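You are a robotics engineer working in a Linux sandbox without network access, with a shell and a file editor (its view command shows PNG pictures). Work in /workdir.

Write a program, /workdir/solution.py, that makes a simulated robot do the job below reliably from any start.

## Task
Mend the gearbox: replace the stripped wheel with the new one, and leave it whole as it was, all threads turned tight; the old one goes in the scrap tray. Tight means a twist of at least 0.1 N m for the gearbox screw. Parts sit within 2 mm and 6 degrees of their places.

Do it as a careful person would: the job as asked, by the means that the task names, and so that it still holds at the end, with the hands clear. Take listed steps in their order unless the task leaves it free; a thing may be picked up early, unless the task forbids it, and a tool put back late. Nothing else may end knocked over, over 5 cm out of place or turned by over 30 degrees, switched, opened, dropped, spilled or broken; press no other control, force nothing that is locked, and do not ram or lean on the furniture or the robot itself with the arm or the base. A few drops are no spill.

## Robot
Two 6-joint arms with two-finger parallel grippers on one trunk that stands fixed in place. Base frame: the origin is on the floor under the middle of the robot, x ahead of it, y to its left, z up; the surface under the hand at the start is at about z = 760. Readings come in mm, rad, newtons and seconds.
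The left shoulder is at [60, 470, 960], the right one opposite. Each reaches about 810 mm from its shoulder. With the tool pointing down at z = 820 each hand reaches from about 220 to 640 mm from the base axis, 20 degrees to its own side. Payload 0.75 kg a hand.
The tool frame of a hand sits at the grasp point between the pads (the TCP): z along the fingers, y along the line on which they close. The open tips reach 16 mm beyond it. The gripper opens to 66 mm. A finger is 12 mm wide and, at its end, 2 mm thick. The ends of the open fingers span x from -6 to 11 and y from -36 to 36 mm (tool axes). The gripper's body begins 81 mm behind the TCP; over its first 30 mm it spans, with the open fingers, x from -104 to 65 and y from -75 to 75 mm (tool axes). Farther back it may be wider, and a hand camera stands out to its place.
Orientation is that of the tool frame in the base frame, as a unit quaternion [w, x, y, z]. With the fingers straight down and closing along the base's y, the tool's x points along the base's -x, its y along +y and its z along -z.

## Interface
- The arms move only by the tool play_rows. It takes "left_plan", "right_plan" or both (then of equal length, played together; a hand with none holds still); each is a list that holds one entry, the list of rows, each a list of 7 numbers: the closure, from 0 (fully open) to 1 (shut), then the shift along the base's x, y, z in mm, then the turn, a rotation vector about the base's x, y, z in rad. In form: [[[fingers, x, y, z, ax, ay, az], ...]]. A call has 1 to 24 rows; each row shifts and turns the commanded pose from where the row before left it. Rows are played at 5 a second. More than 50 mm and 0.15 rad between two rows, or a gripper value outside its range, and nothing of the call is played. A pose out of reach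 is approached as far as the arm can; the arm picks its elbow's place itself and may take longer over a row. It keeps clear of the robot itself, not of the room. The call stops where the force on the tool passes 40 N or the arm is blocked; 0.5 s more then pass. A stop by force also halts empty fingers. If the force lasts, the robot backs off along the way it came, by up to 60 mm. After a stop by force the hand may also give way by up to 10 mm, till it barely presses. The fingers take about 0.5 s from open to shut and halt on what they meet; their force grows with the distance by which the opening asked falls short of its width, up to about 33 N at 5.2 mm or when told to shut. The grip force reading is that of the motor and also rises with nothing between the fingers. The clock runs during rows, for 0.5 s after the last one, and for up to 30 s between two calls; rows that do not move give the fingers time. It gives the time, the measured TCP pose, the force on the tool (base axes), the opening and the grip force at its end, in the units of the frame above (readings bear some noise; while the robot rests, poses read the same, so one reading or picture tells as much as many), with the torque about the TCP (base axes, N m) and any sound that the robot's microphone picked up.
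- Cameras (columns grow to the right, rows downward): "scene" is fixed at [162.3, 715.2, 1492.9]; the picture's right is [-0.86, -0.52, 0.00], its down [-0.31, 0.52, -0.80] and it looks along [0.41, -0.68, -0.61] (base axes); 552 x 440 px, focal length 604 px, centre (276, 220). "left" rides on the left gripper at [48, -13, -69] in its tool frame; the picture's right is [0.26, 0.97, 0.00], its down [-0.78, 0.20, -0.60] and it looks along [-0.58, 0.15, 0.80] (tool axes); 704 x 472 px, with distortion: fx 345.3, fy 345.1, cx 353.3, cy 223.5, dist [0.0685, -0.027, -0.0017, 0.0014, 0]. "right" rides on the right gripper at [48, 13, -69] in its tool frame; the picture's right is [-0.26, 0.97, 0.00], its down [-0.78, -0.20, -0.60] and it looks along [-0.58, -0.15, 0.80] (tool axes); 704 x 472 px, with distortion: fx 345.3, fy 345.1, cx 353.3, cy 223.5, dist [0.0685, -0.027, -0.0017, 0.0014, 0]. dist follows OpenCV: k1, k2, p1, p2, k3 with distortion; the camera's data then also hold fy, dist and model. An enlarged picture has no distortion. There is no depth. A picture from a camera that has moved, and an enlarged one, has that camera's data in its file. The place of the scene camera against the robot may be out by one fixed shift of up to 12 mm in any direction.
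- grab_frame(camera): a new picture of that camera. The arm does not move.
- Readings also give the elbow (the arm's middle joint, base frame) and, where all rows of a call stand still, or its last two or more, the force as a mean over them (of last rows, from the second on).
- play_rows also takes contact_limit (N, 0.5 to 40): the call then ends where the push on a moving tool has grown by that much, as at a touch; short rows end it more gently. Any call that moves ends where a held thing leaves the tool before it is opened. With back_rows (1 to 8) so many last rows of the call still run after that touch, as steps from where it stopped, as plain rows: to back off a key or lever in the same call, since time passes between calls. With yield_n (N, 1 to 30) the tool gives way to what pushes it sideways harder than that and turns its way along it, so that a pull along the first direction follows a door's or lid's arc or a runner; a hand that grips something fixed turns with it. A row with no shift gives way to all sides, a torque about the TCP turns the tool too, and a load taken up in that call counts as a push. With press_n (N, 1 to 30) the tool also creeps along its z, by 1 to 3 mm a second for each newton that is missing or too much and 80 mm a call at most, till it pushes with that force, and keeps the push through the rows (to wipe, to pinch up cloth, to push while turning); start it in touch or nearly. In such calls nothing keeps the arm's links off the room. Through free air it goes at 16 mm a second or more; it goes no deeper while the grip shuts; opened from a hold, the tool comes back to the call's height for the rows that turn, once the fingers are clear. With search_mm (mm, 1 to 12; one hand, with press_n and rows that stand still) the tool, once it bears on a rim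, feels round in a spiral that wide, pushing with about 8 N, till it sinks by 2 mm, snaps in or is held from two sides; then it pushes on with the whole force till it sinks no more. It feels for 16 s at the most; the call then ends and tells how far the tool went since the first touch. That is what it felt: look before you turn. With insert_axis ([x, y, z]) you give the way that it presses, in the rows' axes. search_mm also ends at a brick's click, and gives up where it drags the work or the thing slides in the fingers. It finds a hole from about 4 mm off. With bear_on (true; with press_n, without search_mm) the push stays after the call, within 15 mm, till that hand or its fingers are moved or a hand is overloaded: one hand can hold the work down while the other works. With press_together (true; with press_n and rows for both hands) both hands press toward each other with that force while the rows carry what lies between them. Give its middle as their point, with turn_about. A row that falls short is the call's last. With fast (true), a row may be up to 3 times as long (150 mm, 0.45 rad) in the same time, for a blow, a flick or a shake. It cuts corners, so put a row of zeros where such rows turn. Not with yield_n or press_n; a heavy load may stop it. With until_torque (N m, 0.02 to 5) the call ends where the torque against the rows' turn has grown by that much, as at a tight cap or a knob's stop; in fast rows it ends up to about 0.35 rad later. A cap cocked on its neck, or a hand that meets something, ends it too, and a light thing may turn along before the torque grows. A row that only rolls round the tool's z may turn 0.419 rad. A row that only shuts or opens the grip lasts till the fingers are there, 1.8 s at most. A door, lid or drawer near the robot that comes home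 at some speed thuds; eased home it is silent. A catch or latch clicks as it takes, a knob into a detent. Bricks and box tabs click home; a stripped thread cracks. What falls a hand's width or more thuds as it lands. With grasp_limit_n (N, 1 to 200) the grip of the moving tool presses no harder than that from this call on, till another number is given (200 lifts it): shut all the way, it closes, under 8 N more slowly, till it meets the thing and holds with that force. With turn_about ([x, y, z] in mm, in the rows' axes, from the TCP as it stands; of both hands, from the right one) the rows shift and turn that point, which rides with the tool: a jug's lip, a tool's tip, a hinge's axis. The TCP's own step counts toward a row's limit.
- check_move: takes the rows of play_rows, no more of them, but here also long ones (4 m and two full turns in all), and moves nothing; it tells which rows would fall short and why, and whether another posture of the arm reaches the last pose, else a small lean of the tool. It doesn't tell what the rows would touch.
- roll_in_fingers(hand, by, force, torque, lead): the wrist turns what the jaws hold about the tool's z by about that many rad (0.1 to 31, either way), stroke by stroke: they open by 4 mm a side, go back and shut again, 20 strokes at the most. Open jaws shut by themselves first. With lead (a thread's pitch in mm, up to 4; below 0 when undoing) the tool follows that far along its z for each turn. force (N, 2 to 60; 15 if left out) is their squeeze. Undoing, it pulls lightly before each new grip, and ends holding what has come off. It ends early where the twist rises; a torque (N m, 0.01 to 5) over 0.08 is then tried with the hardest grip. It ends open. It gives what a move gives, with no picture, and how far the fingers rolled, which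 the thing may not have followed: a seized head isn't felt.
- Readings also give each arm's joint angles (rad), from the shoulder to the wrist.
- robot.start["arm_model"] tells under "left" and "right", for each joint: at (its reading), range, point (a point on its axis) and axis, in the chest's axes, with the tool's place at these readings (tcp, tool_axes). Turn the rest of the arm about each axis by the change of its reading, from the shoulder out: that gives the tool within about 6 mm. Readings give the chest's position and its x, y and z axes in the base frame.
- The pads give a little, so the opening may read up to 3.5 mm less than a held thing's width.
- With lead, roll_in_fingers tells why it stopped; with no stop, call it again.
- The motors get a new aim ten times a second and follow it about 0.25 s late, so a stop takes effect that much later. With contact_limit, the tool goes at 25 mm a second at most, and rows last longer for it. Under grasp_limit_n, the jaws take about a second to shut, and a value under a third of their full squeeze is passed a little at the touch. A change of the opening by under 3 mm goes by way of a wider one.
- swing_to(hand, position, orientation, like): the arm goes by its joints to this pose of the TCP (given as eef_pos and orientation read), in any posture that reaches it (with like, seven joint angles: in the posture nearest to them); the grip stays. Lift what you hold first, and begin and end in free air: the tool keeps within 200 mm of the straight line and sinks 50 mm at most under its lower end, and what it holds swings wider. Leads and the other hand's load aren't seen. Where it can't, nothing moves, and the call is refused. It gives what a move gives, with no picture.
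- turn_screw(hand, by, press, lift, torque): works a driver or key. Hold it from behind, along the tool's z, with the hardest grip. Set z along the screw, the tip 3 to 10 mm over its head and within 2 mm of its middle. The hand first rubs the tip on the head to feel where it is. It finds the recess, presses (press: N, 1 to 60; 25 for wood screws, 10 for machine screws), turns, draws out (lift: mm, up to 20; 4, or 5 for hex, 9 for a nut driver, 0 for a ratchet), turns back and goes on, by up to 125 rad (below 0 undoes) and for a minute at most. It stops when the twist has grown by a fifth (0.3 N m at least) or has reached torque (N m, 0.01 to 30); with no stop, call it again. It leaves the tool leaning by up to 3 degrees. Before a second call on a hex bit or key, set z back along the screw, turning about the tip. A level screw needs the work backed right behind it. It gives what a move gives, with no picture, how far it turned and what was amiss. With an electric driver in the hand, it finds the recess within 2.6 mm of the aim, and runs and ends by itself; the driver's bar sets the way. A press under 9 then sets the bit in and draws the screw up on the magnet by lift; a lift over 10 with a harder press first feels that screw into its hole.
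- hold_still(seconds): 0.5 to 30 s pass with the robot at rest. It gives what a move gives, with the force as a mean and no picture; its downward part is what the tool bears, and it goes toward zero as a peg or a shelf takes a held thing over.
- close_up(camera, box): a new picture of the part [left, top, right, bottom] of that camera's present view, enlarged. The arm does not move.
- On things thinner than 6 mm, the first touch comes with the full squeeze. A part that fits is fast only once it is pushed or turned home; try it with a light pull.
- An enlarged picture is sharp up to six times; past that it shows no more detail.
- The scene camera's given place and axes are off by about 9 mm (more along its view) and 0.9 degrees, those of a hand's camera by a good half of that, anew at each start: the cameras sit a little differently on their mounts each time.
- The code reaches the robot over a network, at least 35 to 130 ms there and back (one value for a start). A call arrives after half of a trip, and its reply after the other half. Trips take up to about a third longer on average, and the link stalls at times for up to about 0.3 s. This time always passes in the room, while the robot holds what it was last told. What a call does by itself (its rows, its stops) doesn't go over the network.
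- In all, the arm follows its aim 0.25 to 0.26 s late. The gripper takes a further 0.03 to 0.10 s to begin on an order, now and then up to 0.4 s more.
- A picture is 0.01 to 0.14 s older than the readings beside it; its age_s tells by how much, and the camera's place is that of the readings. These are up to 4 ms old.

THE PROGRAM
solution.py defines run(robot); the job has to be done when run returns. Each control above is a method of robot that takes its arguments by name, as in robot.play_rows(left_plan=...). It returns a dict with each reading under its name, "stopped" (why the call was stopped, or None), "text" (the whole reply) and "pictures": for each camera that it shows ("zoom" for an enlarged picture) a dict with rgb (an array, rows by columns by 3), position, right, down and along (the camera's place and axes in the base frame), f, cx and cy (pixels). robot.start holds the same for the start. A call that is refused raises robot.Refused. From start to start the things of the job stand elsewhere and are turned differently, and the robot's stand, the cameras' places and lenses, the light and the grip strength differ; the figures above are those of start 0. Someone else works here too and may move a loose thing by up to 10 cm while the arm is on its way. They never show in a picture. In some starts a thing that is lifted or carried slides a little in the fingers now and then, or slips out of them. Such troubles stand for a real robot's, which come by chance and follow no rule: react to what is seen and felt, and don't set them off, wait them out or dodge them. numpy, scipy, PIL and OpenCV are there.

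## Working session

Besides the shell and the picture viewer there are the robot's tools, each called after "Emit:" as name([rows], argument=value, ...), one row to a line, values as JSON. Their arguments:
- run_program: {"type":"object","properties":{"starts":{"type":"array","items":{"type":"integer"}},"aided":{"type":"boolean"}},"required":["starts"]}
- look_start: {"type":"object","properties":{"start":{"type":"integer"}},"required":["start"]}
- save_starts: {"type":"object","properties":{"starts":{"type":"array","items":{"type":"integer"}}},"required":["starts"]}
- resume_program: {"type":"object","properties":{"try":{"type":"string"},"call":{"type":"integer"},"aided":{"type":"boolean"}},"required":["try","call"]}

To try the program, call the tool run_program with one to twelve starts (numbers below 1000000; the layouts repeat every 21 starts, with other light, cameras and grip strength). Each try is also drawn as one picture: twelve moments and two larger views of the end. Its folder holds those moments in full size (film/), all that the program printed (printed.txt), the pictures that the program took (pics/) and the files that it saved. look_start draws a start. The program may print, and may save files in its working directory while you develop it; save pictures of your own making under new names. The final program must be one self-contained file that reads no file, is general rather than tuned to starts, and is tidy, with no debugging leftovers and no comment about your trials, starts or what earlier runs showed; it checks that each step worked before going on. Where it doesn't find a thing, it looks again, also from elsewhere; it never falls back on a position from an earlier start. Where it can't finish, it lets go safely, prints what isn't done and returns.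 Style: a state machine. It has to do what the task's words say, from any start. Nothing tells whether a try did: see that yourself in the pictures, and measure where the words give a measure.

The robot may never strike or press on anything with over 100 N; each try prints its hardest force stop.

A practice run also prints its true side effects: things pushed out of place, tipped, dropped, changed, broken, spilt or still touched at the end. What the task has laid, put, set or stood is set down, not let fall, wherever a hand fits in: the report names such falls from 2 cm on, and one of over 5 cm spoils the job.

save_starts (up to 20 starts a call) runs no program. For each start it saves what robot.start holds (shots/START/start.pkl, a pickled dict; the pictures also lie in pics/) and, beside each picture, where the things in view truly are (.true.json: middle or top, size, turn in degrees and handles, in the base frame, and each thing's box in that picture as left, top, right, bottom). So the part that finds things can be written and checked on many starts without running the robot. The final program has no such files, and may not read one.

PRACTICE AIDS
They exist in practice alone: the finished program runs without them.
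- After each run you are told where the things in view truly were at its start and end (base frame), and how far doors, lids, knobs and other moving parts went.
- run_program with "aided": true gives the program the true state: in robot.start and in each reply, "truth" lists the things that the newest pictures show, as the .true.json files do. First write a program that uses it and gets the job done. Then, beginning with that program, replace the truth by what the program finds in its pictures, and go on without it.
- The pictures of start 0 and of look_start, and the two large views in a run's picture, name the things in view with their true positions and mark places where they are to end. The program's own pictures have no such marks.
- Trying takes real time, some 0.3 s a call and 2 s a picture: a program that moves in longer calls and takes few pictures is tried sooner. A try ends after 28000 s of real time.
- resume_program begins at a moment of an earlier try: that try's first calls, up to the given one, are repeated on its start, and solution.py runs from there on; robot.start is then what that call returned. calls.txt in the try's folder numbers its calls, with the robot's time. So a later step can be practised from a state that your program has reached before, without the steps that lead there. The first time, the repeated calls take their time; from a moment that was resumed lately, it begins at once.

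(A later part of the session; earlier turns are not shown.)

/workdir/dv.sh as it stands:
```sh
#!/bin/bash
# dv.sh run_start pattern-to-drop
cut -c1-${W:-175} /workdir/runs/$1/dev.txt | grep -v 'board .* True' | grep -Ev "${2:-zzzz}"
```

Emit:
run_program(starts=[170,171,172,173,174,175,176,177,178,179], aided=true)

```text
start 170: the program ran to its end; ended at 740 s after 420 calls; force stops 0; side effects: none; picture: runs/054_start170/film.png
truly, at the start (base frame, mm): wheel middle [447.0, 164.0, 786.0], turned 82.0 degrees; gearbox cover middle [455.0, -60.0, 824.0], turned -125.0 degrees; gearbox screw middle [487.0, -15.0, 812.0], turned -90.0 degrees; gearbox screw middle [424.0, -105.0, 812.0], turned -90.0 degrees; scrap top [550.0, -330.0, 776.0], turned -90.0 degrees; yellow stubby screwdriver middle [425.0, -311.0, 820.0], turned 96.0 degrees; spare wiper motor middle [473.0, -119.0, 802.0], turned -90.0 degrees; scrap tray middle [550.0, -330.0, 785.0], turned -90.0 degrees; gearbox kit board middle [495.0, -80.0, 784.0], turned -90.0 degrees; red motor switch middle [688.0, -310.0, 878.0], turned to 12.0 degrees (shut -12.0, open 12.0); black switch box middle [688.0, -310.0, 865.0], turned -90.0 degrees; red battery lead middle [743.0, -150.0, 880.0]; red supply lead middle [700.0, -450.0, 861.0]; red crocodile clip middle [809.0, -178.0, 963.0], turned -85.0 degrees; black battery lead middle [801.0, -327.0, 895.0]; loose-ended white wire middle [804.0, -374.0, 880.0]
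truly, at the end (base frame, mm): wheel middle [447.0, 164.0, 786.0], turned 82.0 degrees; gearbox cover middle [455.0, -58.0, 824.0], turned -125.0 degrees; gearbox screw middle [532.0, -36.0, 779.0], turned 32.0 degrees; scrap top [550.0, -330.0, 776.0], turned -90.0 degrees; yellow stubby screwdriver middle [425.0, -311.0, 820.0], turned 96.0 degrees; scrap tray middle [550.0, -330.0, 785.0], turned -90.0 degrees; spare wiper motor middle [473.0, -117.0, 802.0], turned -90.0 degrees; red motor switch middle [688.0, -310.0, 878.0], turned to 12.0 degrees (shut -12.0, open 12.0); black switch box middle [688.0, -310.0, 865.0], turned -90.0 degrees; gearbox kit board middle [495.0, -80.0, 784.0], turned -90.0 degrees; red supply lead middle [700.0, -450.0, 861.0]
truly, parts that move: red motor switch turns from -12 (shut) to 12 (open) degrees: 12 at the start, 12 to 12 on the way, 12 at the end; yellow pointer turns from 0 (shut) to 140 (open) degrees: 97 at the start, 97 to 97 on the way, 97 at the end
0@0 1@33 2@176 [199] DROP T(77,24,7 y32 t180) T(-10,-56,4 y86 t74) T(0,2,34 y-125 t0)
[199] take off the cover: the cover has left the fingers
2@200 [233] take off the cover: the screw lies where no hand can take it
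2@234 [270] take off the cover: the screw lies where no hand can take it
2@271 [306] take off the cover: the screw lies where no hand can take it
2@307 [343] take off the cover: the screw lies where no hand can take it
2@344 [380] take off the cover: the screw lies where no hand can take it
2@381 [417] take off the cover: the screw lies where no hand can take it
[418] Not done: take off the cover; take off the thrust ring; put the stripped wheel in the scrap tray; fit the new wheel; fit the thrust ring; fit the cover; turn the screws tight; take the hands away
[420] LAST T(77,24,7 y32 t180) T(-10,-56,4 y86 t74) T(0,2,34 y-125 t0)
[420] END t 740 cpu 147

start 171: the program ran to its end; ended at 655 s after 435 calls; force stops 0; side effects: gb screw0 is still touched; picture: runs/054_start171/film.png
truly, at the start (base frame, mm): wheel middle [361.0, 225.0, 786.0], turned 8.0 degrees; gearbox cover middle [355.0, 90.0, 824.0], turned -125.0 degrees; gearbox screw middle [387.0, 135.0, 812.0], turned -90.0 degrees; gearbox screw middle [324.0, 45.0, 812.0], turned -90.0 degrees; scrap top [450.0, -180.0, 776.0], turned -90.0 degrees; yellow stubby screwdriver middle [325.0, -161.0, 820.0], turned 96.0 degrees; spare wiper motor middle [373.0, 31.0, 802.0], turned -90.0 degrees; gearbox kit board middle [395.0, 70.0, 784.0], turned -90.0 degrees; scrap tray middle [450.0, -180.0, 785.0], turned -90.0 degrees; red motor switch middle [588.0, -160.0, 878.0], turned to 12.0 degrees (shut -12.0, open 12.0); black switch box middle [588.0, -160.0, 865.0], turned -90.0 degrees; red battery lead middle [643.0, 0.0, 880.0]; gearbox leaflet middle [677.0, 352.0, 893.0], turned -91.0 degrees; red supply lead middle [600.0, -300.0, 861.0]; black battery lead middle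 [701.0, -177.0, 895.0]; lead battery middle [743.0, -31.0, 908.0], turned -85.0 degrees
truly, at the end (base frame, mm): wheel middle [361.0, 225.0, 786.0], turned 9.0 degrees; gearbox cover middle [353.0, 92.0, 824.0], turned -124.0 degrees; gearbox screw middle [380.0, 132.0, 856.0], turned 120.0 degrees; gearbox screw middle [324.0, 53.0, 819.0], turned -120.0 degrees; scrap top [450.0, -180.0, 776.0], turned -90.0 degrees; gearbox kit board middle [395.0, 70.0, 784.0], turned -90.0 degrees; spare wiper motor middle [372.0, 33.0, 802.0], turned -89.0 degrees; yellow stubby screwdriver middle [325.0, -162.0, 820.0], turned 96.0 degrees; red battery lead middle [643.0, 0.0, 880.0]; scrap tray middle [450.0, -180.0, 785.0], turned -90.0 degrees; red supply lead middle [600.0, -300.0, 861.0]; black test lead middle [619.0, -393.0, 871.0]; black switch box middle [588.0, -160.0, 865.0], turned -90.0 degrees; red motor switch middle [588.0, -160.0, 878.0], turned to 12.0 degrees (shut -12.0, open 12.0); gearbox leaflet middle [677.0, 352.0, 893.0], turned -91.0 degrees; red crocodile clip middle [709.0, -28.0, 963.0], turned -85.0 degrees
truly, parts that move: red motor switch turns from -12 (shut) to 12 (open) degrees: 12 at the start, 12 to 12 on the way, 12 at the end; yellow pointer turns from 0 (shut) to 140 (open) degrees: 97 at the start, 97 to 97 on the way, 97 at the end
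er: the cover has left the fingers
2@377 [434] take off the cover: the screw does not go down to its place
Traceback (most recent call last):
  File "/workdir/lib.py", line 1697, in run
    self.state = self.step()
                 ~~~~~~~~~^^
  File "/workdir/harness.py", line 45, in <lambda>
    setattr(owner,name,lambda *a,**k:g(f,*a,**k))
                                     ~^^^^^^^^^^
  File "/workdir/harness.py", line 127, in _
    return f(s)
  File "/workdir/lib.py", line 1707, in step
    return getattr(self, self.state.name.lower())()
           ~~~~~~~~~~~~~~~~~~~~~~~~~~~~~~~~~~~~~~^^
  File "/workdir/lib.py", line 1751, in cover_off
    Stray(bench, screw).put_back()
    ~~~~~~~~~~~~~~~~~~~~~~~~~~~~^^
  File "/workdir/lib.py", line 1658, in put_back
    bench.insert(target)
    ~~~~~~~~~~~~^^^^^^^^
  File "/workdir/lib.py", line 1504, in insert
    raise Trouble(f"the {part.name} does not go down to its place")
lib.Trouble: the screw does not go down to its place

During handling of the above exception, another exception occurred:

Traceback (most recent call last):
  File "/workdir/harness.py", line 159, in run
    try: f(robot)
         ~^^^^^^^
  File "solution.py", line 59, in run
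    {0:cover,1:cover,2:cover,3:single,4:single,5:single,6:single,7:ring,8:ring,9:single}[n%10](harness.begin(robot),n,np.random.default_rng(n))
    ~~~~~~~~~~~~~~~~~~~~~~~~~~~~~~~~~~~~~~~~~~~~~~~~~~~~~~~~~~~~~~~~~~~~~~~~~~~~~~~~~~~~~~~~~~^^^^^^^^^^^^^^^^^^^^^^^^^^^^^^^^^^^^^^^^^^^^^^^^^
  File "solution.py", line 45, in cover
    until(job,State.RING_OFF); say('LAST',truth('screw'),truth('cover'))
    ~~~~~^^^^^^^^^^^^^^^^^^^^
  File "solution.py", line 22, in until
    try: job.run()
         ~~~~~~~^^
  File "/workdir/lib.py", line 1701, in run
    self.bench.let_go()
    ~~~~~~~~~~~~~~~~~^^
  File "/workdir/lib.py", line 1528, in let_go
    way(arm, *self.held)
    ~~~^^^^^^^^^^^^^^^^^
  File "/workdir/lib.py", line 1539, in set_aside
    self.lay_down(self.spare_place(part, yaw_of(arm.tool @ in_hand)))
                  ~~~~~~~~~~~~~~~~^^^^^^^^^^^^^^^^^^^^^^^^^^^^^^^^^^
  File "/workdir/lib.py", line 1337, in spare_place
    return self.tray_floor(yaw) if part is OLD_WHEEL else self.free_place(part, [yaw])
                                                          ~~~~~~~~~~~~~~~^^^^^^^^^^^^^
  File "/workdir/lib.py", line 1329, in free_place
    rim = part.footprint[0][1]
          ~~~~~~~~~~~~~~^^^
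IndexError: tuple index out of range
[435] END t 655 cpu 37

start 172: the program ran to its end; ended at 657 s after 463 calls; force stops 0; side effects: none; picture: runs/054_start172/film.png
truly, at the start (base frame, mm): wheel middle [480.0, 292.0, 786.0], turned 99.0 degrees; gearbox cover middle [355.0, 40.0, 824.0], turned -125.0 degrees; gearbox screw middle [387.0, 85.0, 812.0], turned -90.0 degrees; gearbox screw middle [324.0, -5.0, 812.0], turned -90.0 degrees; scrap top [450.0, -230.0, 776.0], turned -90.0 degrees; yellow stubby screwdriver middle [325.0, -211.0, 820.0], turned 96.0 degrees; spare wiper motor middle [373.0, -19.0, 802.0], turned -90.0 degrees; gearbox kit board middle [395.0, 20.0, 784.0], turned -90.0 degrees; gearbox leaflet middle [660.0, 303.0, 893.0], turned -92.0 degrees; scrap tray middle [450.0, -230.0, 785.0], turned -90.0 degrees; red motor switch middle [588.0, -211.0, 878.0], turned to 12.0 degrees (shut -12.0, open 12.0); red battery lead middle [643.0, -50.0, 880.0]; black switch box middle [588.0, -210.0, 865.0], turned -90.0 degrees; red crocodile clip middle [709.0, -78.0, 963.0], turned -85.0 degrees
truly, at the end (base frame, mm): wheel middle [480.0, 292.0, 786.0], turned 99.0 degrees; gearbox cover middle [356.0, 40.0, 827.0], turned -123.0 degrees; gearbox screw middle [386.0, 86.0, 819.0], turned -18.0 degrees; gearbox screw middle [327.0, -8.0, 820.0], turned -6.0 degrees; scrap top [450.0, -230.0, 776.0], turned -90.0 degrees; yellow stubby screwdriver middle [325.0, -211.0, 820.0], turned 96.0 degrees; scrap tray middle [450.0, -230.0, 785.0], turned -90.0 degrees; red supply lead middle [600.0, -350.0, 861.0]; red motor switch middle [588.0, -211.0, 878.0], turned to 12.0 degrees (shut -12.0, open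 12.0); black switch box middle [588.0, -210.0, 865.0], turned -90.0 degrees; black test lead middle [619.0, -444.0, 871.0]; black crocodile clip middle [667.0, -395.0, 886.0], turned -90.0 degrees; gearbox leaflet middle [660.0, 303.0, 893.0], turned -92.0 degrees; spare wiper motor middle [372.0, -17.0, 802.0], turned -89.0 degrees; white sensor cable middle [661.0, -497.0, 872.0]; tyre dial middle [690.0, -338.0, 879.0], turned -90.0 degrees
truly, parts that move: red motor switch turns from -12 (shut) to 12 (open) degrees: 12 at the start, 12 to 12 on the way, 12 at the end; yellow pointer turns from 0 (shut) to 140 (open) degrees: 97 at the start, 97 to 97 on the way, 97 at the end
0@0 1@33 2@218 [239] DROP T(32,45,46 y-16 t0) T(-31,-45,46 y-8 t0) T(1,0,34 y-125 t0)
[239] take off the cover: the cover has left the fingers
2@240 [321] DROP T(31,46,47 y-18 t33) T(-28,-48,48 y-6 t29) T(1,0,33 y-123 t5)
[321] take off the cover: the cover has left the fingers
2@322 [351] take off the cover: a screw is not where it was
2@352 [378] take off the cover: two views of a screw disagree
2@379 [405] take off the cover: two views of a screw disagree
2@406 [432] take off the cover: two views of a screw disagree
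2@433 [459] take off the cover: two views of a screw disagree
[460] Not done: take off the cover; take off the thrust ring; put the stripped wheel in the scrap tray; fit the new wheel; fit the thrust ring; fit the cover; turn the screws tight; take the hands away
[463] LAST T(31,46,47 y-18 t33) T(-28,-48,48 y-6 t29) T(1,0,33 y-123 t5)
[463] END t 657 cpu 35

start 173: the program ran to its end; ended at 716 s after 453 calls; force stops 0; side effects: none; picture: runs/054_start173/film.png
truly, at the start (base frame, mm): wheel middle [568.0, 354.0, 783.0], turned -16.0 degrees; gearbox cover middle [455.0, 40.0, 824.0], turned -125.0 degrees; gearbox screw middle [424.0, -5.0, 812.0], turned -90.0 degrees; scrap top [550.0, -230.0, 776.0], turned -90.0 degrees; yellow stubby screwdriver middle [425.0, -211.0, 820.0], turned 96.0 degrees; spare wiper motor middle [473.0, -19.0, 802.0], turned -90.0 degrees; gearbox kit board middle [495.0, 20.0, 784.0], turned -90.0 degrees; scrap tray middle [550.0, -230.0, 785.0], turned -90.0 degrees; red motor switch middle [688.0, -210.0, 878.0], turned to 12.0 degrees (shut -12.0, open 12.0); black switch box middle [688.0, -210.0, 865.0], turned -90.0 degrees; red battery lead middle [743.0, -50.0, 880.0]
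truly, at the end (base frame, mm): wheel middle [568.0, 354.0, 783.0], turned -16.0 degrees; gearbox cover middle [454.0, 40.0, 824.0], turned -125.0 degrees; gearbox screw middle [485.0, 85.0, 812.0], turned -90.0 degrees; gearbox screw middle [423.0, -6.0, 812.0], turned 130.0 degrees; scrap top [550.0, -230.0, 776.0], turned -90.0 degrees; spare wiper motor middle [472.0, -20.0, 802.0], turned -90.0 degrees; gearbox kit board middle [495.0, 20.0, 784.0], turned -90.0 degrees; yellow stubby screwdriver middle [425.0, -211.0, 820.0], turned 96.0 degrees; scrap tray middle [550.0, -230.0, 785.0], turned -90.0 degrees; red battery lead middle [743.0, -50.0, 880.0]; black switch box middle [688.0, -210.0, 865.0], turned -90.0 degrees; red motor switch middle [688.0, -210.0, 878.0], turned to 12.0 degrees (shut -12.0, open 12.0); red crocodile clip middle [809.0, -78.0, 963.0], turned -85.0 degrees; lead battery middle [843.0, -81.0, 908.0], turned -85.0 degrees; black battery lead middle [801.0, -227.0, 895.0]; red supply lead middle [700.0, -350.0, 861.0]
truly, parts that move: red motor switch turns from -12 (shut) to 12 (open) degrees: 12 at the start, 12 to 12 on the way, 12 at the end
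0@0 1@32 [136] OUT T(33,46,40 y-90 t0) T(-76,-86,4 y-91 t74)
[188] BACK T(33,46,40 y-91 t0) T(-31,-44,46 y16 t0)
[207] OUT T(-34,-48,47 y-22 t74)
[248] BACK T(29,45,40 y-89 t0) T(-33,-46,46 y165 t0)
[267] OUT T(29,45,40 y-89 t0) T(-43,-65,4 y153 t75)
[323] BACK T(29,45,40 y-89 t0) T(-33,-46,46 y-75 t0)
[342] OUT T(29,45,40 y-89 t0) T(-67,-77,4 y-70 t73)
[395] BACK T(29,45,40 y-89 t0) T(-33,-46,46 y-89 t0)
[453] IN T(30,45,40 y-90 t0) T(-32,-46,40 y130 t0)
[453] END t 716 cpu 119

start 174: the program ran to its end; ended at 434 s after 245 calls; force stops 0; side effects: none; picture: runs/054_start174/film.png
truly, at the start (base frame, mm): wheel middle [448.0, 145.0, 786.0], turned -11.0 degrees; gearbox cover middle [455.0, -60.0, 824.0], turned -125.0 degrees; gearbox screw middle [424.0, -105.0, 812.0], turned -90.0 degrees; scrap top [550.0, -330.0, 776.0], turned -90.0 degrees; yellow stubby screwdriver middle [425.0, -311.0, 820.0], turned 96.0 degrees; spare wiper motor middle [473.0, -119.0, 802.0], turned -90.0 degrees; gearbox kit board middle [495.0, -80.0, 784.0], turned -90.0 degrees; scrap tray middle [550.0, -330.0, 785.0], turned -90.0 degrees
truly, at the end (base frame, mm): wheel middle [448.0, 145.0, 786.0], turned -11.0 degrees; gearbox cover middle [454.0, -59.0, 824.0], turned -125.0 degrees; gearbox screw middle [528.0, -4.0, 776.0], turned 10.0 degrees; gearbox screw middle [423.0, -104.0, 812.0], turned -90.0 degrees; scrap top [550.0, -330.0, 776.0], turned -90.0 degrees; gearbox kit board middle [495.0, -80.0, 784.0], turned -90.0 degrees; spare wiper motor middle [473.0, -117.0, 802.0], turned -89.0 degrees; yellow stubby screwdriver middle [425.0, -311.0, 820.0], turned 96.0 degrees; red battery lead middle [743.0, -150.0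, 880.0]; gearbox leaflet middle [751.0, 217.0, 893.0], turned -87.0 degrees; scrap tray middle [550.0, -330.0, 785.0], turned -90.0 degrees; black switch box middle [688.0, -310.0, 865.0], turned -90.0 degrees; red motor switch middle [688.0, -310.0, 878.0], turned to 12.0 degrees (shut -12.0, open 12.0); red crocodile clip middle [809.0, -178.0, 963.0], turned -85.0 degrees; lead battery middle [843.0, -181.0, 908.0], turned -85.0 degrees; grey usb cable middle [890.0, -111.0, 801.0]
truly, parts that move: red motor switch turns from -12 (shut) to 12 (open) degrees: 12 at the start, 12 to 12 on the way, 12 at the end
0@0 1@32 [142] OUT T(59,64,4 y18 t74) T(-32,-43,40 y-91 t0)
[175] the fingers missed the screw
[209] the fingers missed the screw
[244] the fingers missed the screw
[245] END t 434 cpu 77

start 175: the program ran to its end; ended at 592 s after 332 calls; force stops 0; side effects: none; picture: runs/054_start175/film.png
truly, at the start (base frame, mm): wheel middle [456.0, 226.0, 786.0], turned -26.0 degrees; gearbox cover middle [405.0, 40.0, 824.0], turned -125.0 degrees; gearbox screw middle [437.0, 85.0, 812.0], turned -90.0 degrees; gearbox screw middle [374.0, -5.0, 812.0], turned -90.0 degrees; scrap top [500.0, -230.0, 776.0], turned -90.0 degrees; yellow stubby screwdriver middle [375.0, -211.0, 820.0], turned 96.0 degrees; spare wiper motor middle [423.0, -19.0, 802.0], turned -90.0 degrees; gearbox kit board middle [445.0, 20.0, 784.0], turned -90.0 degrees; scrap tray middle [500.0, -230.0, 785.0], turned -90.0 degrees; red motor switch middle [638.0, -211.0, 878.0], turned to 12.0 degrees (shut -12.0, open 12.0); red battery lead middle [693.0, -50.0, 880.0]; black switch box middle [638.0, -210.0, 865.0], turned -90.0 degrees
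truly, at the end (base frame, mm): wheel middle [456.0, 226.0, 786.0], turned -26.0 degrees; gearbox cover middle [406.0, 41.0, 824.0], turned -125.0 degrees; gearbox screw middle [438.0, 85.0, 812.0], turned -90.0 degrees; gearbox screw middle [423.0, -45.0, 776.0], turned -57.0 degrees; scrap top [500.0, -230.0, 776.0], turned -90.0 degrees; yellow stubby screwdriver middle [375.0, -211.0, 820.0], turned 96.0 degrees; gearbox kit board middle [445.0, 20.0, 784.0], turned -90.0 degrees; spare wiper motor middle [423.0, -19.0, 802.0], turned -90.0 degrees; scrap tray middle [500.0, -230.0, 785.0], turned -90.0 degrees; red supply lead middle [650.0, -350.0, 861.0]; red motor switch middle [638.0, -211.0, 878.0], turned to 12.0 degrees (shut -12.0, open 12.0); black switch box middle [638.0, -210.0, 865.0], turned -90.0 degrees; gearbox leaflet middle [730.0, 313.0, 893.0], turned -88.0 degrees; black test lead middle [669.0, -444.0, 871.0]; black crocodile clip middle [717.0, -395.0, 886.0], turned -90.0 degrees; yellow pointer middle [737.0, -340.0, 901.0], turned to 97.0 degrees (shut 0.0, open 140.0)
truly, parts that move: red motor switch turns from -12 (shut) to 12 (open) degrees: 12 at the start, 12 to 12 on the way, 12 at the end; yellow pointer turns from 0 (shut) to 140 (open) degrees: 97 at the start, 97 to 97 on the way, 97 at the end
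0@0 1@33 [138] OUT T(-53,-79,4 y143 t74)
[172] the fingers missed the screw
[203] the fingers missed the screw
[331] a screw is nowhere to be seen
[332] END t 592 cpu 181

start 176: the program ran to its end; ended at 567 s after 360 calls; force stops 0; side effects: none; picture: runs/054_start176/film.png
truly, at the start (base frame, mm): wheel middle [503.0, 286.0, 786.0], turned -73.0 degrees; gearbox cover middle [405.0, 90.0, 824.0], turned -125.0 degrees; gearbox screw middle [437.0, 135.0, 812.0], turned -90.0 degrees; gearbox screw middle [374.0, 45.0, 812.0], turned -90.0 degrees; scrap top [500.0, -180.0, 776.0], turned -90.0 degrees; yellow stubby screwdriver middle [374.0, -161.0, 820.0], turned 95.0 degrees; spare wiper motor middle [423.0, 31.0, 802.0], turned -90.0 degrees; scrap tray middle [500.0, -180.0, 785.0], turned -90.0 degrees; gearbox kit board middle [445.0, 70.0, 784.0], turned -90.0 degrees; red motor switch middle [638.0, -160.0, 878.0], turned to 12.0 degrees (shut -12.0, open 12.0); black switch box middle [638.0, -160.0, 865.0], turned -90.0 degrees; red battery lead middle [693.0, 0.0, 880.0]; red supply lead middle [650.0, -300.0, 861.0]; red crocodile clip middle [759.0, -28.0, 963.0], turned -85.0 degrees; black battery lead middle [751.0, -177.0, 895.0]
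truly, at the end (base frame, mm): wheel middle [504.0, 286.0, 786.0], turned -73.0 degrees; gearbox cover middle [403.0, 92.0, 824.0], turned -124.0 degrees; gearbox screw middle [366.0, 139.0, 776.0], turned 155.0 degrees; scrap top [500.0, -180.0, 776.0], turned -90.0 degrees; gearbox kit board middle [445.0, 70.0, 784.0], turned -90.0 degrees; spare wiper motor middle [422.0, 33.0, 802.0], turned -89.0 degrees; red battery lead middle [693.0, 0.0, 880.0]; yellow stubby screwdriver middle [375.0, -161.0, 820.0], turned 95.0 degrees; scrap tray middle [500.0, -180.0, 785.0], turned -90.0 degrees; black switch box middle [638.0, -160.0, 865.0], turned -90.0 degrees; red motor switch middle [638.0, -160.0, 878.0], turned to 12.0 degrees (shut -12.0, open 12.0); red crocodile clip middle [759.0, -28.0, 963.0], turned -85.0 degrees; gearbox leaflet middle [741.0, 360.0, 893.0], turned -92.0 degrees; red supply lead middle [650.0, -300.0, 861.0]; lead battery middle [793.0, -31.0, 908.0], turned -85.0 degrees; black test lead middle [669.0, -393.0, 871.0]
truly, parts that move: red motor switch turns from -12 (shut) to 12 (open) degrees: 12 at the start, 12 to 12 on the way, 12 at the end; yellow pointer turns from 0 (shut) to 140 (open) degrees: 97 at the start, 97 to 97 on the way, 97 at the end
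0@0 1@33 [157] OUT T(43,55,5 y123 t82) T(-33,-45,40 y-89 t0)
[206] the left arm was stopped: stopped in row 4 (left hand): the held thing left the tool; the commanded pose is now the measured one
[220] BACK T(29,47,46 y55 t0) T(-33,-44,40 y-89 t0)
[240] OUT T(51,88,4 y-161 t75) T(-33,-44,40 y-89 t0)
[265] the screw lies where no hand can take it
[339] the fingers missed the screw
[359] the fingers missed the screw
[360] END t 567 cpu 123

start 177: the program ran to its end; ended at 902 s after 594 calls; force stops 0; side effects: none; picture: runs/054_start177/film.png
truly, at the start (base frame, mm): wheel middle [492.0, 333.0, 786.0], turned 55.0 degrees; gearbox cover middle [405.0, 40.0, 824.0], turned -125.0 degrees; gearbox screw middle [374.0, -5.0, 812.0], turned -90.0 degrees; scrap top [500.0, -230.0, 776.0], turned -90.0 degrees; yellow stubby screwdriver middle [375.0, -211.0, 820.0], turned 96.0 degrees; spare wiper motor middle [423.0, -19.0, 802.0], turned -90.0 degrees; gearbox kit board middle [445.0, 20.0, 784.0], turned -90.0 degrees; scrap tray middle [500.0, -230.0, 785.0], turned -90.0 degrees; red motor switch middle [638.0, -211.0, 878.0], turned to 12.0 degrees (shut -12.0, open 12.0); black switch box middle [638.0, -210.0, 865.0], turned -90.0 degrees
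truly, at the end (base frame, mm): wheel middle [492.0, 333.0, 786.0], turned 55.0 degrees; brass thrust ring middle [406.0, 42.0, 817.0], turned -101.0 degrees; gearbox cover middle [370.0, 171.0, 789.0], turned -126.0 degrees; gearbox screw middle [337.0, 127.0, 780.0], turned 88.0 degrees; stripped wheel middle [405.0, 42.0, 800.0], turned -97.0 degrees; scrap top [500.0, -230.0, 776.0], turned -90.0 degrees; spare wiper motor middle [423.0, -18.0, 802.0], turned -90.0 degrees; gearbox kit board middle [445.0, 20.0, 784.0], turned -90.0 degrees; yellow stubby screwdriver middle [375.0, -212.0, 820.0], turned 96.0 degrees; red battery lead middle [693.0, -50.0, 880.0]; scrap tray middle [500.0, -230.0, 785.0], turned -90.0 degrees; red motor switch middle [638.0, -211.0, 878.0], turned to 12.0 degrees (shut -12.0, open 12.0); black switch box middle [638.0, -210.0, 865.0], turned -90.0 degrees; red supply lead middle [650.0, -350.0, 861.0]; red crocodile clip middle [759.0, -78.0, 963.0], turned -85.0 degrees; gearbox leaflet middle [702.0, 321.0, 893.0], turned -91.0 degrees
truly, parts that move: red motor switch turns from -12 (shut) to 12 (open) degrees: 12 at the start, 12 to 12 on the way, 12 at the end
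0@0 1@33 2@220 3@251 [268] DROP T(10,26,25 y-87 t24)
6@268 7@313 [313] BACK T(0,2,42 y160 t0)
[329] DROP T(0,28,26 y151 t17)
6@329 [342] fit the thrust ring: the left hand does not get down to its place
6@343 7@383 [383] BACK T(0,2,42 y142 t0)
[399] DROP T(36,49,43 y142 t0)
6@399 7@447 [447] BACK T(0,2,42 y-142 t0)
[462] DROP T(-11,25,28 y-144 t22)
6@462 7@510 [510] BACK T(0,2,42 y48 t0)
[525] DROP T(-2,28,25 y41 t25)
6@525 [537] fit the thrust ring: the left hand does not get down to its place
6@538 [557] fit the thrust ring: something is in the way of the thrust ring
6@567 7@594 [594] BACK T(1,2,42 y-101 t0)
[594] END t 902 cpu 59

start 178: the program ran to its end; ended at 862 s after 605 calls; force stops 0; side effects: none; picture: runs/054_start178/film.png
truly, at the start (base frame, mm): wheel middle [580.0, 304.0, 786.0], turned 177.0 degrees; gearbox cover middle [455.0, 90.0, 824.0], turned -125.0 degrees; gearbox screw middle [424.0, 45.0, 812.0], turned -90.0 degrees; scrap top [550.0, -180.0, 776.0], turned -90.0 degrees; yellow stubby screwdriver middle [425.0, -161.0, 820.0], turned 96.0 degrees; spare wiper motor middle [473.0, 31.0, 802.0], turned -90.0 degrees; scrap tray middle [550.0, -180.0, 785.0], turned -90.0 degrees; gearbox kit board middle [495.0, 70.0, 784.0], turned -90.0 degrees; red motor switch middle [688.0, -160.0, 878.0], turned to 12.0 degrees (shut -12.0, open 12.0); black switch box middle [688.0, -160.0, 865.0], turned -90.0 degrees; red battery lead middle [743.0, 0.0, 880.0]; red supply lead middle [700.0, -300.0, 861.0]
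truly, at the end (base frame, mm): wheel middle [580.0, 304.0, 786.0], turned 177.0 degrees; brass thrust ring middle [454.0, 89.0, 817.0], turned -15.0 degrees; gearbox cover middle [420.0, 220.0, 789.0], turned -125.0 degrees; stripped wheel middle [454.0, 89.0, 800.0], turned -85.0 degrees; scrap top [550.0, -180.0, 776.0], turned -90.0 degrees; spare wiper motor middle [473.0, 30.0, 802.0], turned -90.0 degrees; gearbox kit board middle [495.0, 70.0, 784.0], turned -90.0 degrees; yellow stubby screwdriver middle [425.0, -162.0, 820.0], turned 96.0 degrees; red battery lead middle [743.0, 0.0, 880.0]; scrap tray middle [550.0, -180.0, 785.0], turned -90.0 degrees; red motor switch middle [688.0, -160.0, 878.0], turned to 12.0 degrees (shut -12.0, open 12.0); black switch box middle [688.0, -160.0, 865.0], turned -90.0 degrees; red crocodile clip middle [809.0, -28.0, 963.0], turned -85.0 degrees; lead battery middle [843.0, -31.0, 908.0], turned -85.0 degrees; red supply lead middle [700.0, -300.0, 861.0]; gearbox leaflet middle [776.0, 390.0, 893.0], turned -93.0 degrees
truly, parts that move: red motor switch turns from -12 (shut) to 12 (open) degrees: 12 at the start, 12 to 12 on the way, 12 at the end; yellow pointer turns from 0 (shut) to 140 (open) degrees: 97 at the start, 97 to 97 on the way, 97 at the end
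0@0 1@33 2@235 3@264 [280] DROP T(18,18,26 y-89 t22)
6@280 7@331 [331] BACK T(-1,-1,42 y179 t0)
[346] DROP T(-10,39,40 y179 t0)
6@346 7@394 [394] BACK T(0,-1,42 y32 t0)
[410] DROP T(2,25,26 y28 t16)
6@410 7@452 [452] BACK T(0,-1,42 y-107 t0)
[467] DROP T(-5,27,26 y-109 t25)
6@467 [487] fit the thrust ring: something is in the way of the thrust ring
[494] setting down: something is in the way of the thrust ring
6@498 7@541 [541] BACK T(-1,-1,42 y-77 t0)
[556] DROP T(11,23,26 y-81 t20)
6@556 7@605 [605] BACK T(-1,-1,42 y-15 t0)
[605] END t 862 cpu 51

start 179: the program ran to its end; ended at 837 s after 550 calls; force stops 0; side effects: gb screw1 is still touched; picture: runs/054_start179/film.png
truly, at the start (base frame, mm): wheel middle [397.0, 334.0, 786.0], turned 136.0 degrees; gearbox cover middle [405.0, 90.0, 824.0], turned -125.0 degrees; gearbox screw middle [437.0, 135.0, 812.0], turned -90.0 degrees; gearbox screw middle [374.0, 45.0, 812.0], turned -90.0 degrees; scrap top [500.0, -180.0, 776.0], turned -90.0 degrees; yellow stubby screwdriver middle [375.0, -161.0, 820.0], turned 96.0 degrees; spare wiper motor middle [423.0, 31.0, 802.0], turned -90.0 degrees; scrap tray middle [500.0, -180.0, 785.0], turned -90.0 degrees; gearbox kit board middle [445.0, 70.0, 784.0], turned -90.0 degrees; red motor switch middle [638.0, -160.0, 878.0], turned to 12.0 degrees (shut -12.0, open 12.0); black switch box middle [638.0, -160.0, 865.0], turned -90.0 degrees; red supply lead middle [650.0, -300.0, 861.0]; red battery lead middle [693.0, 0.0, 880.0]; red crocodile clip middle [759.0, -28.0, 963.0], turned -85.0 degrees; black battery lead middle [751.0, -177.0, 895.0]
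truly, at the end (base frame, mm): wheel middle [397.0, 334.0, 786.0], turned 136.0 degrees; gearbox cover middle [403.0, 92.0, 824.0], turned -124.0 degrees; gearbox screw middle [434.0, 137.0, 812.0], turned -89.0 degrees; gearbox screw middle [371.0, 44.0, 851.0], turned 131.0 degrees; scrap top [500.0, -180.0, 776.0], turned -90.0 degrees; spare wiper motor middle [422.0, 33.0, 802.0], turned -89.0 degrees; gearbox kit board middle [445.0, 70.0, 784.0], turned -90.0 degrees; yellow stubby screwdriver middle [375.0, -162.0, 820.0], turned 96.0 degrees; scrap tray middle [500.0, -180.0, 785.0], turned -90.0 degrees; red battery lead middle [693.0, 0.0, 880.0]; black switch box middle [638.0, -160.0, 865.0], turned -90.0 degrees; red motor switch middle [638.0, -160.0, 878.0], turned to 12.0 degrees (shut -12.0, open 12.0); red supply lead middle [650.0, -300.0, 861.0]; black test lead middle [669.0, -393.0, 871.0]; red crocodile clip middle [759.0, -28.0, 963.0], turned -85.0 degrees; black crocodile clip middle [717.0, -345.0, 886.0], turned -90.0 degrees
truly, parts that move: red motor switch turns from -12 (shut) to 12 (open) degrees: 12 at the start, 12 to 12 on the way, 12 at the end; yellow pointer turns from 0 (shut) to 140 (open) degrees: 97 at the start, 97 to 97 on the way, 97 at the end
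0@0 1@33 [159] OUT T(33,44,40 y-90 t0) T(-80,-84,4 y-10 t74)
[254] BACK T(32,44,40 y-90 t0) T(-32,-45,46 y-16 t0)
[273] OUT T(32,45,40 y-90 t0) T(-30,-42,46 y-32 t57)
[317] BACK T(32,44,40 y-90 t0) T(-32,-45,46 y-89 t0)
[336] OUT T(31,45,40 y-90 t0) T(-73,-80,4 y-74 t74)
[390] BACK T(31,45,40 y-90 t0) T(-32,-45,46 y-165 t0)
[409] OUT T(31,45,40 y-90 t0) T(-85,-71,4 y166 t74)
[549] the screw does not go down to its place
Traceback (most recent call last):
  File "solution.py", line 34, in single
    harness.LOOKS[0]=0; Stray(b,s).put_back(); say('BACK',truth('screw')); break
                        ~~~~~~~~~~~~~~~~~~~^^
  File "/workdir/lib.py", line 1658, in put_back
    bench.insert(target)
    ~~~~~~~~~~~~^^^^^^^^
  File "/workdir/lib.py", line 1504, in insert
    raise Trouble(f"the {part.name} does not go down to its place")
lib.Trouble: the screw does not go down to its place

During handling of the above exception, another exception occurred:

Traceback (most recent call last):
  File "/workdir/harness.py", line 159, in run
    try: f(robot)
         ~^^^^^^^
  File "solution.py", line 59, in run
    {0:cover,1:cover,2:cover,3:single,4:single,5:single,6:single,7:ring,8:ring,9:single}[n%10](harness.begin(robot),n,np.random.default_rng(n))
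    ~~~~~~~~~~~~~~~~~~~~~~~~~~~~~~~~~~~~~~~~~~~~~~~~~~~~~~~~~~~~~~~~~~~~~~~~~~~~~~~~~~~~~~~~~~^^^^^^^^^^^^^^^^^^^^^^^^^^^^^^^^^^^^^^^^^^^^^^^^^
  File "solution.py", line 35, in single
    except (Trouble,b.robot.Refused) as t: say(t); b.let_go()
                                                   ~~~~~~~~^^
  File "/workdir/lib.py", line 1528, in let_go
    way(arm, *self.held)
    ~~~^^^^^^^^^^^^^^^^^
  File "/workdir/lib.py", line 1539, in set_aside
    self.lay_down(self.spare_place(part, yaw_of(arm.tool @ in_hand)))
                  ~~~~~~~~~~~~~~~~^^^^^^^^^^^^^^^^^^^^^^^^^^^^^^^^^^
  File "/workdir/lib.py", line 1337, in spare_place
    return self.tray_floor(yaw) if part is OLD_WHEEL else self.free_place(part, [yaw])
                                                          ~~~~~~~~~~~~~~~^^^^^^^^^^^^^
  File "/workdir/lib.py", line 1329, in free_place
    rim = part.footprint[0][1]
          ~~~~~~~~~~~~~~^^^
IndexError: tuple index out of range
[550] END t 837 cpu 206
```

```bash
cd /workdir && cp solution_048.py solution.py; f(){ echo "== $1"; W=185 ./dv.sh 054_start$1 'head|land|stroke|ncc|in ear False|screw\? \(.*40.5\) False' | awk -F'[][ ]' -v a=$2 -v b=$3 '$2>=a && $2<=b' | sed -E 's/T\(-?(29|3[0-3]),-?4[3-7],40 y-(89|9[01]) t0\)//; s/ lead \([^)]*\)//'; }; f 174 142 250; f 175 138 340; f 176 157 360
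```

```text
== 174
[142 244] OUT T(59,64,4 y18 t74) 
[169 278]   screw? (41.9,61.9,0.0) True (59.3,63.9,4.8) t78 dir -116 n294 s0.67 dev0.8 score 27 T(59,64,4 y18 t74)  11s
[169 278]   move screw left lean 23 roll 0.1 -> lean 24 roll -1.3 (27.1,105.0,3.5 y176.2 t74.5) 2s
[169 278]   pick screw (62.4,70.5,3.3 y-120.6 t78.1) lean 22.9 rel 85 room 4.3 31.4
[174 302]    down x3 miss (0.0,-0.5,-0.8) F [-3.2, 4.7, 4.7] bend 0.85
[175 303] the fingers missed the screw
[205 346]   screw? (41.8,61.1,0.0) True (70.7,64.2,3.9) t75 dir -50 n344 s0.80 dev1.2 score 46 T(70,64,4 y-7 t74)  9s
[205 346]   move screw left lean 23 roll -2.9 -> lean 24 roll 1.5 (-58.8,48.6,3.5 y-159.3 t74.5) 3s
[205 346]   pick screw (66.2,69.7,2.0 y-60.1 t75.1) lean 22.9 rel 97 room 5.0 33.3
[208 365]    down x1 miss (1.1,0.0,-0.4) F [0.7, 0.3, 3.3] bend 0.84
[209 366] the fingers missed the screw
[239 408]   screw? (40.0,61.2,0.0) True (72.3,63.4,4.8) t71 dir -31 n290 s0.68 dev0.4 score 28 T(72,63,4 y-77 t74)  12s
[239 408]   move screw left lean 29 roll -0.8 -> lean 27 roll 1.6 (-68.6,38.8,3.5 y60.7 t74.5) 3s
[239 408]   pick screw (66.3,67.0,2.5 y-30.1 t71.5) lean 28.6 rel 92 room 8.3 38.1
[243 431]    down x2 miss (0.6,-1.6,0.4) F [-10.1, 9.6, 3.7] bend 0.79
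[244 432] the fingers missed the screw
[245 434] END t 434 cpu 77
== 175
[138 237] OUT T(-53,-79,4 y143 t74)
[163 264]   screw? (-40.3,-57.1,0.0) True (-53.3,-78.6,3.6) t78 dir -111 n306 s0.72 dev0.9 score 58  T(-53,-79,4 y143 t74) 10s
[163 264]   move screw right lean 34 roll -1.1 -> lean 43 roll -1.4 (-31.1,-44.4,38.0 y27.9 t0.0) 7s
[163 264]   pick screw (-50.7,-71.8,2.0 y-121.0 t77.5) lean 34.4 rel 43 room 29.1 22.0
[171 307]    down x6 miss (-1.2,1.7,-0.8) F [-0.2, -3.6, 6.4] bend 1.90
[172 308] the fingers missed the screw
[198 338]   screw? (-40.4,-57.7,0.0) True (-53.5,-63.0,3.8) t76 dir 159 n329 s0.76 dev1.0 score 66  T(-53,-63,4 y-107 t75) 11s
[198 338]   move screw right lean 29 roll -1.3 -> lean 47 roll 1.9 (-31.0,-44.1,38.0 y27.7 t0.0) 4s
[198 338]   pick screw (-46.9,-65.6,2.0 y149.7 t75.8) lean 28.6 rel 47 room 9.5 40.1
[202 361]    down x2 miss (1.8,0.3,-0.2) F [-4.3, -5.0, 8.0] bend 1.28
[203 362] the fingers missed the screw
[229 392]   screw? (-40.4,-57.3,0.0) False (-50.5,-13.4,5.1) t79 dir 0 n200 s0.47 dev0.7 score -13  T(18,-85,4 y-57 t74) 13s
[241 416]   screw? (-50.0,-60.0,0.0) False (-37.3,-20.4,9.2) t177 dir 26 n183 s0.45 dev1.2 score -12  T(18,-85,4 y-57 t74) 12s
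[255 443]   screw? (-65.0,20.0,0.0) False (-50.3,-9.6,6.8) t68 dir 7 n225 s0.51 dev1.8 score 3  T(18,-85,4 y-57 t74) 13s
[269 470]   screw? (-40.0,-140.0,0.0) False (-46.2,-129.6,7.9) t8 dir -158 n135 s0.39 dev0.8 score -22  T(18,-85,4 y-57 t74) 12s
[283 496]   screw? (45.0,65.0,0.0) False (20.7,33.1,6.3) t4 dir -2 n152 s0.41 dev0.7 score -16  T(18,-85,4 y-57 t74) 12s
[295 517]   screw? (-40.0,110.0,0.0) False (-13.1,64.6,3.5) t63 dir -79 n129 s0.34 dev2.0 score -18  T(18,-85,4 y-57 t74) 11s
[307 538]   screw? (110.0,30.0,0.0) False (155.7,-13.7,3.3) t73 dir -90 n94 s0.34 dev0.7 score -18  T(18,-85,4 y-57 t74) 11s
[319 559]   screw? (30.0,140.0,0.0) False (67.8,185.4,5.2) t72 dir -178 n55 s0.32 dev0.7 score -17  T(18,-85,4 y-57 t74) 11s
[331 580]   screw? (-40.0,190.0,0.0) False (-72.1,145.1,7.5) t5 dir -119 n86 s0.32 dev0.5 score -26  T(18,-85,4 y-57 t74) 11s
[331 580] a screw is nowhere to be seen
[332 592] END t 592 cpu 181
== 176
[157 243] OUT T(43,55,5 y123 t82) 
[182 268]   screw? (38.2,60.1,0.0) True (43.7,54.9,5.2) t85 dir 30 n322 s0.74 dev1.0 score 61 T(43,55,5 y123 t82)  11s
[182 268]   move screw left lean 34 roll -2.3 -> lean 50 roll 0.6 (29.1,46.7,38.0 y-60.0 t0.0) 1s
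[182 268]   pick screw (37.3,51.2,4.5 y29.9 t84.6) lean 34.4 rel 50 room 6.8 20.6
[188 294]    down x4 miss (0.3,0.3,-0.1) F [-3.7, 2.8, 2.0] bend 1.06
[191 298]   picked gap 9.6 F [4.0, -1.1, -4.8]
[194 303]   hold screw gap 9.6 (30.8,45.3,86.4) t0 T(30,48,84 y55 t1) 
[195 304]    down x1 miss (-1.4,0.6,0.7) F [0.0, -0.5, 3.5] bend 2.15
[197 306]   lowered 2.5 (31.3,45.1,40.5 y-59.8 t0.6) F [-6.2, 5.2, 9.9] gap 9.7
[199 308]   hold screw gap 9.7 (32.1,44.1,83.6) t1 T(31,46,81 y53 t2) 
[203 316]    down x4 miss (-0.9,-0.0,-0.2) F [0.2, 1.1, 2.2] bend 2.15
[205 318]   lowered 2.6 (29.5,46.3,40.6 y-58.7 t1.9) F [-6.9, 6.0, 9.9] gap 9.7
[206 320] STOP play_rows: stopped in row 4 (left hand): the held thing left the tool; the commanded pose is now the measured one
[206 320] the left arm was stopped: stopped in row 4 (left hand): the held thing left the tool; the commanded pose is now the measured one
[220 333]   in ear True (29.5,47.3,0.0) moved (0.3,0.6,0.0) n132 s0.69 dev0.4 votes 0.71 top 53.8 T(29,47,46 y55 t0) 
[220 333] BACK T(29,47,46 y55 t0) 
[226 340]   rise 6.65 top 53.45 (29.4,47.0,0.0) T(29,47,53 y55 t0) T(-33,-44,47 y-89 t0)
[232 349]    down x2 miss (1.2,0.3,0.4) F [0.9, 0.8, 3.8] bend 1.40
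[240 358] OUT T(51,88,4 y-161 t75) 
[265 383]   screw? (38.4,61.3,0.0) True (52.0,91.9,5.2) t179 dir -70 n246 s0.60 dev1.1 score -0 T(51,88,4 y-161 t75)  11s
[265 383] the screw lies where no hand can take it
[290 423]   screw? (37.2,61.9,0.0) True (51.0,92.6,6.3) t175 dir 167 n239 s0.57 dev0.8 score -1 T(51,88,4 y-161 t75)  13s
[290 423]   move screw left lean 6 roll -1.5 -> lean 7 roll -0.0 (-65.0,45.0,15.8 y-121.8 t180.0) 6s
[290 423]   pick screw (51.6,92.5,13.7 y-179.9 t174.8) lean 5.7 rel 173 room 22.2 47.0
[293 447]    down x1 miss (-0.7,-0.3,-0.7) F [-1.2, 2.0, 9.0] bend 1.52
[296 451]   picked gap 9.7 F [0.7, 0.3, -4.7]
[300 455]   hold screw gap 9.7 (-64.3,45.4,64.0) t180 T(-60,42,62 y-120 t74) 
[301 457]    down x1 miss (-0.4,2.2,-1.0) F [1.1, 0.3, 2.8] bend 1.81
[303 459]   lowered -0.8 (-64.7,44.3,15.0 y-121.9 t179.5) F [-0.7, 1.9, 2.9] gap 9.7
[303 459]   release screw (-64.7,44.3,15.0 y-121.9 t179.5)
[330 489]   screw? (-65.0,45.0,0.0) True (-61.2,42.0,3.6) t76 dir 145 n329 s0.79 dev0.7 score 53 T(-61,42,4 y-121 t75)  13s
[330 489]   move screw left lean 29 roll -1.8 -> lean 48 roll -2.3 (28.2,47.9,38.0 y-58.7 t0.0) 7s
[330 489]   pick screw (-55.3,37.8,1.9 y150.4 t76.5) lean 28.6 rel 48 room 27.4 43.1
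[338 534]    down x6 miss (-0.1,0.1,-1.0) F [-13.1, 9.4, 18.1] bend 2.19
[339 535] the fingers missed the screw
[353 547]   screw? (28.6,47.5,40.5) True (39.3,36.4,44.4) t69 dir -141 n253 s0.57 dev1.2 score -9 T(-39,49,4 y155 t74)  6s
[353 547]   move screw left lean 6 roll -1.6 -> lean 63 roll -2.8 (28.6,47.5,38.0 y-63.7 t0.0) 2s
[353 547]   pick screw (44.7,40.8,41.7 y-150.5 t68.6) lean 5.7 rel 63 room 3.3 71.5
[358 565]    down x3 miss (-1.2,-0.5,-0.2) F [-0.2, 0.8, 5.0] bend 1.34
[359 566] the fingers missed the screw
[360 567] END t 567 cpu 123
```

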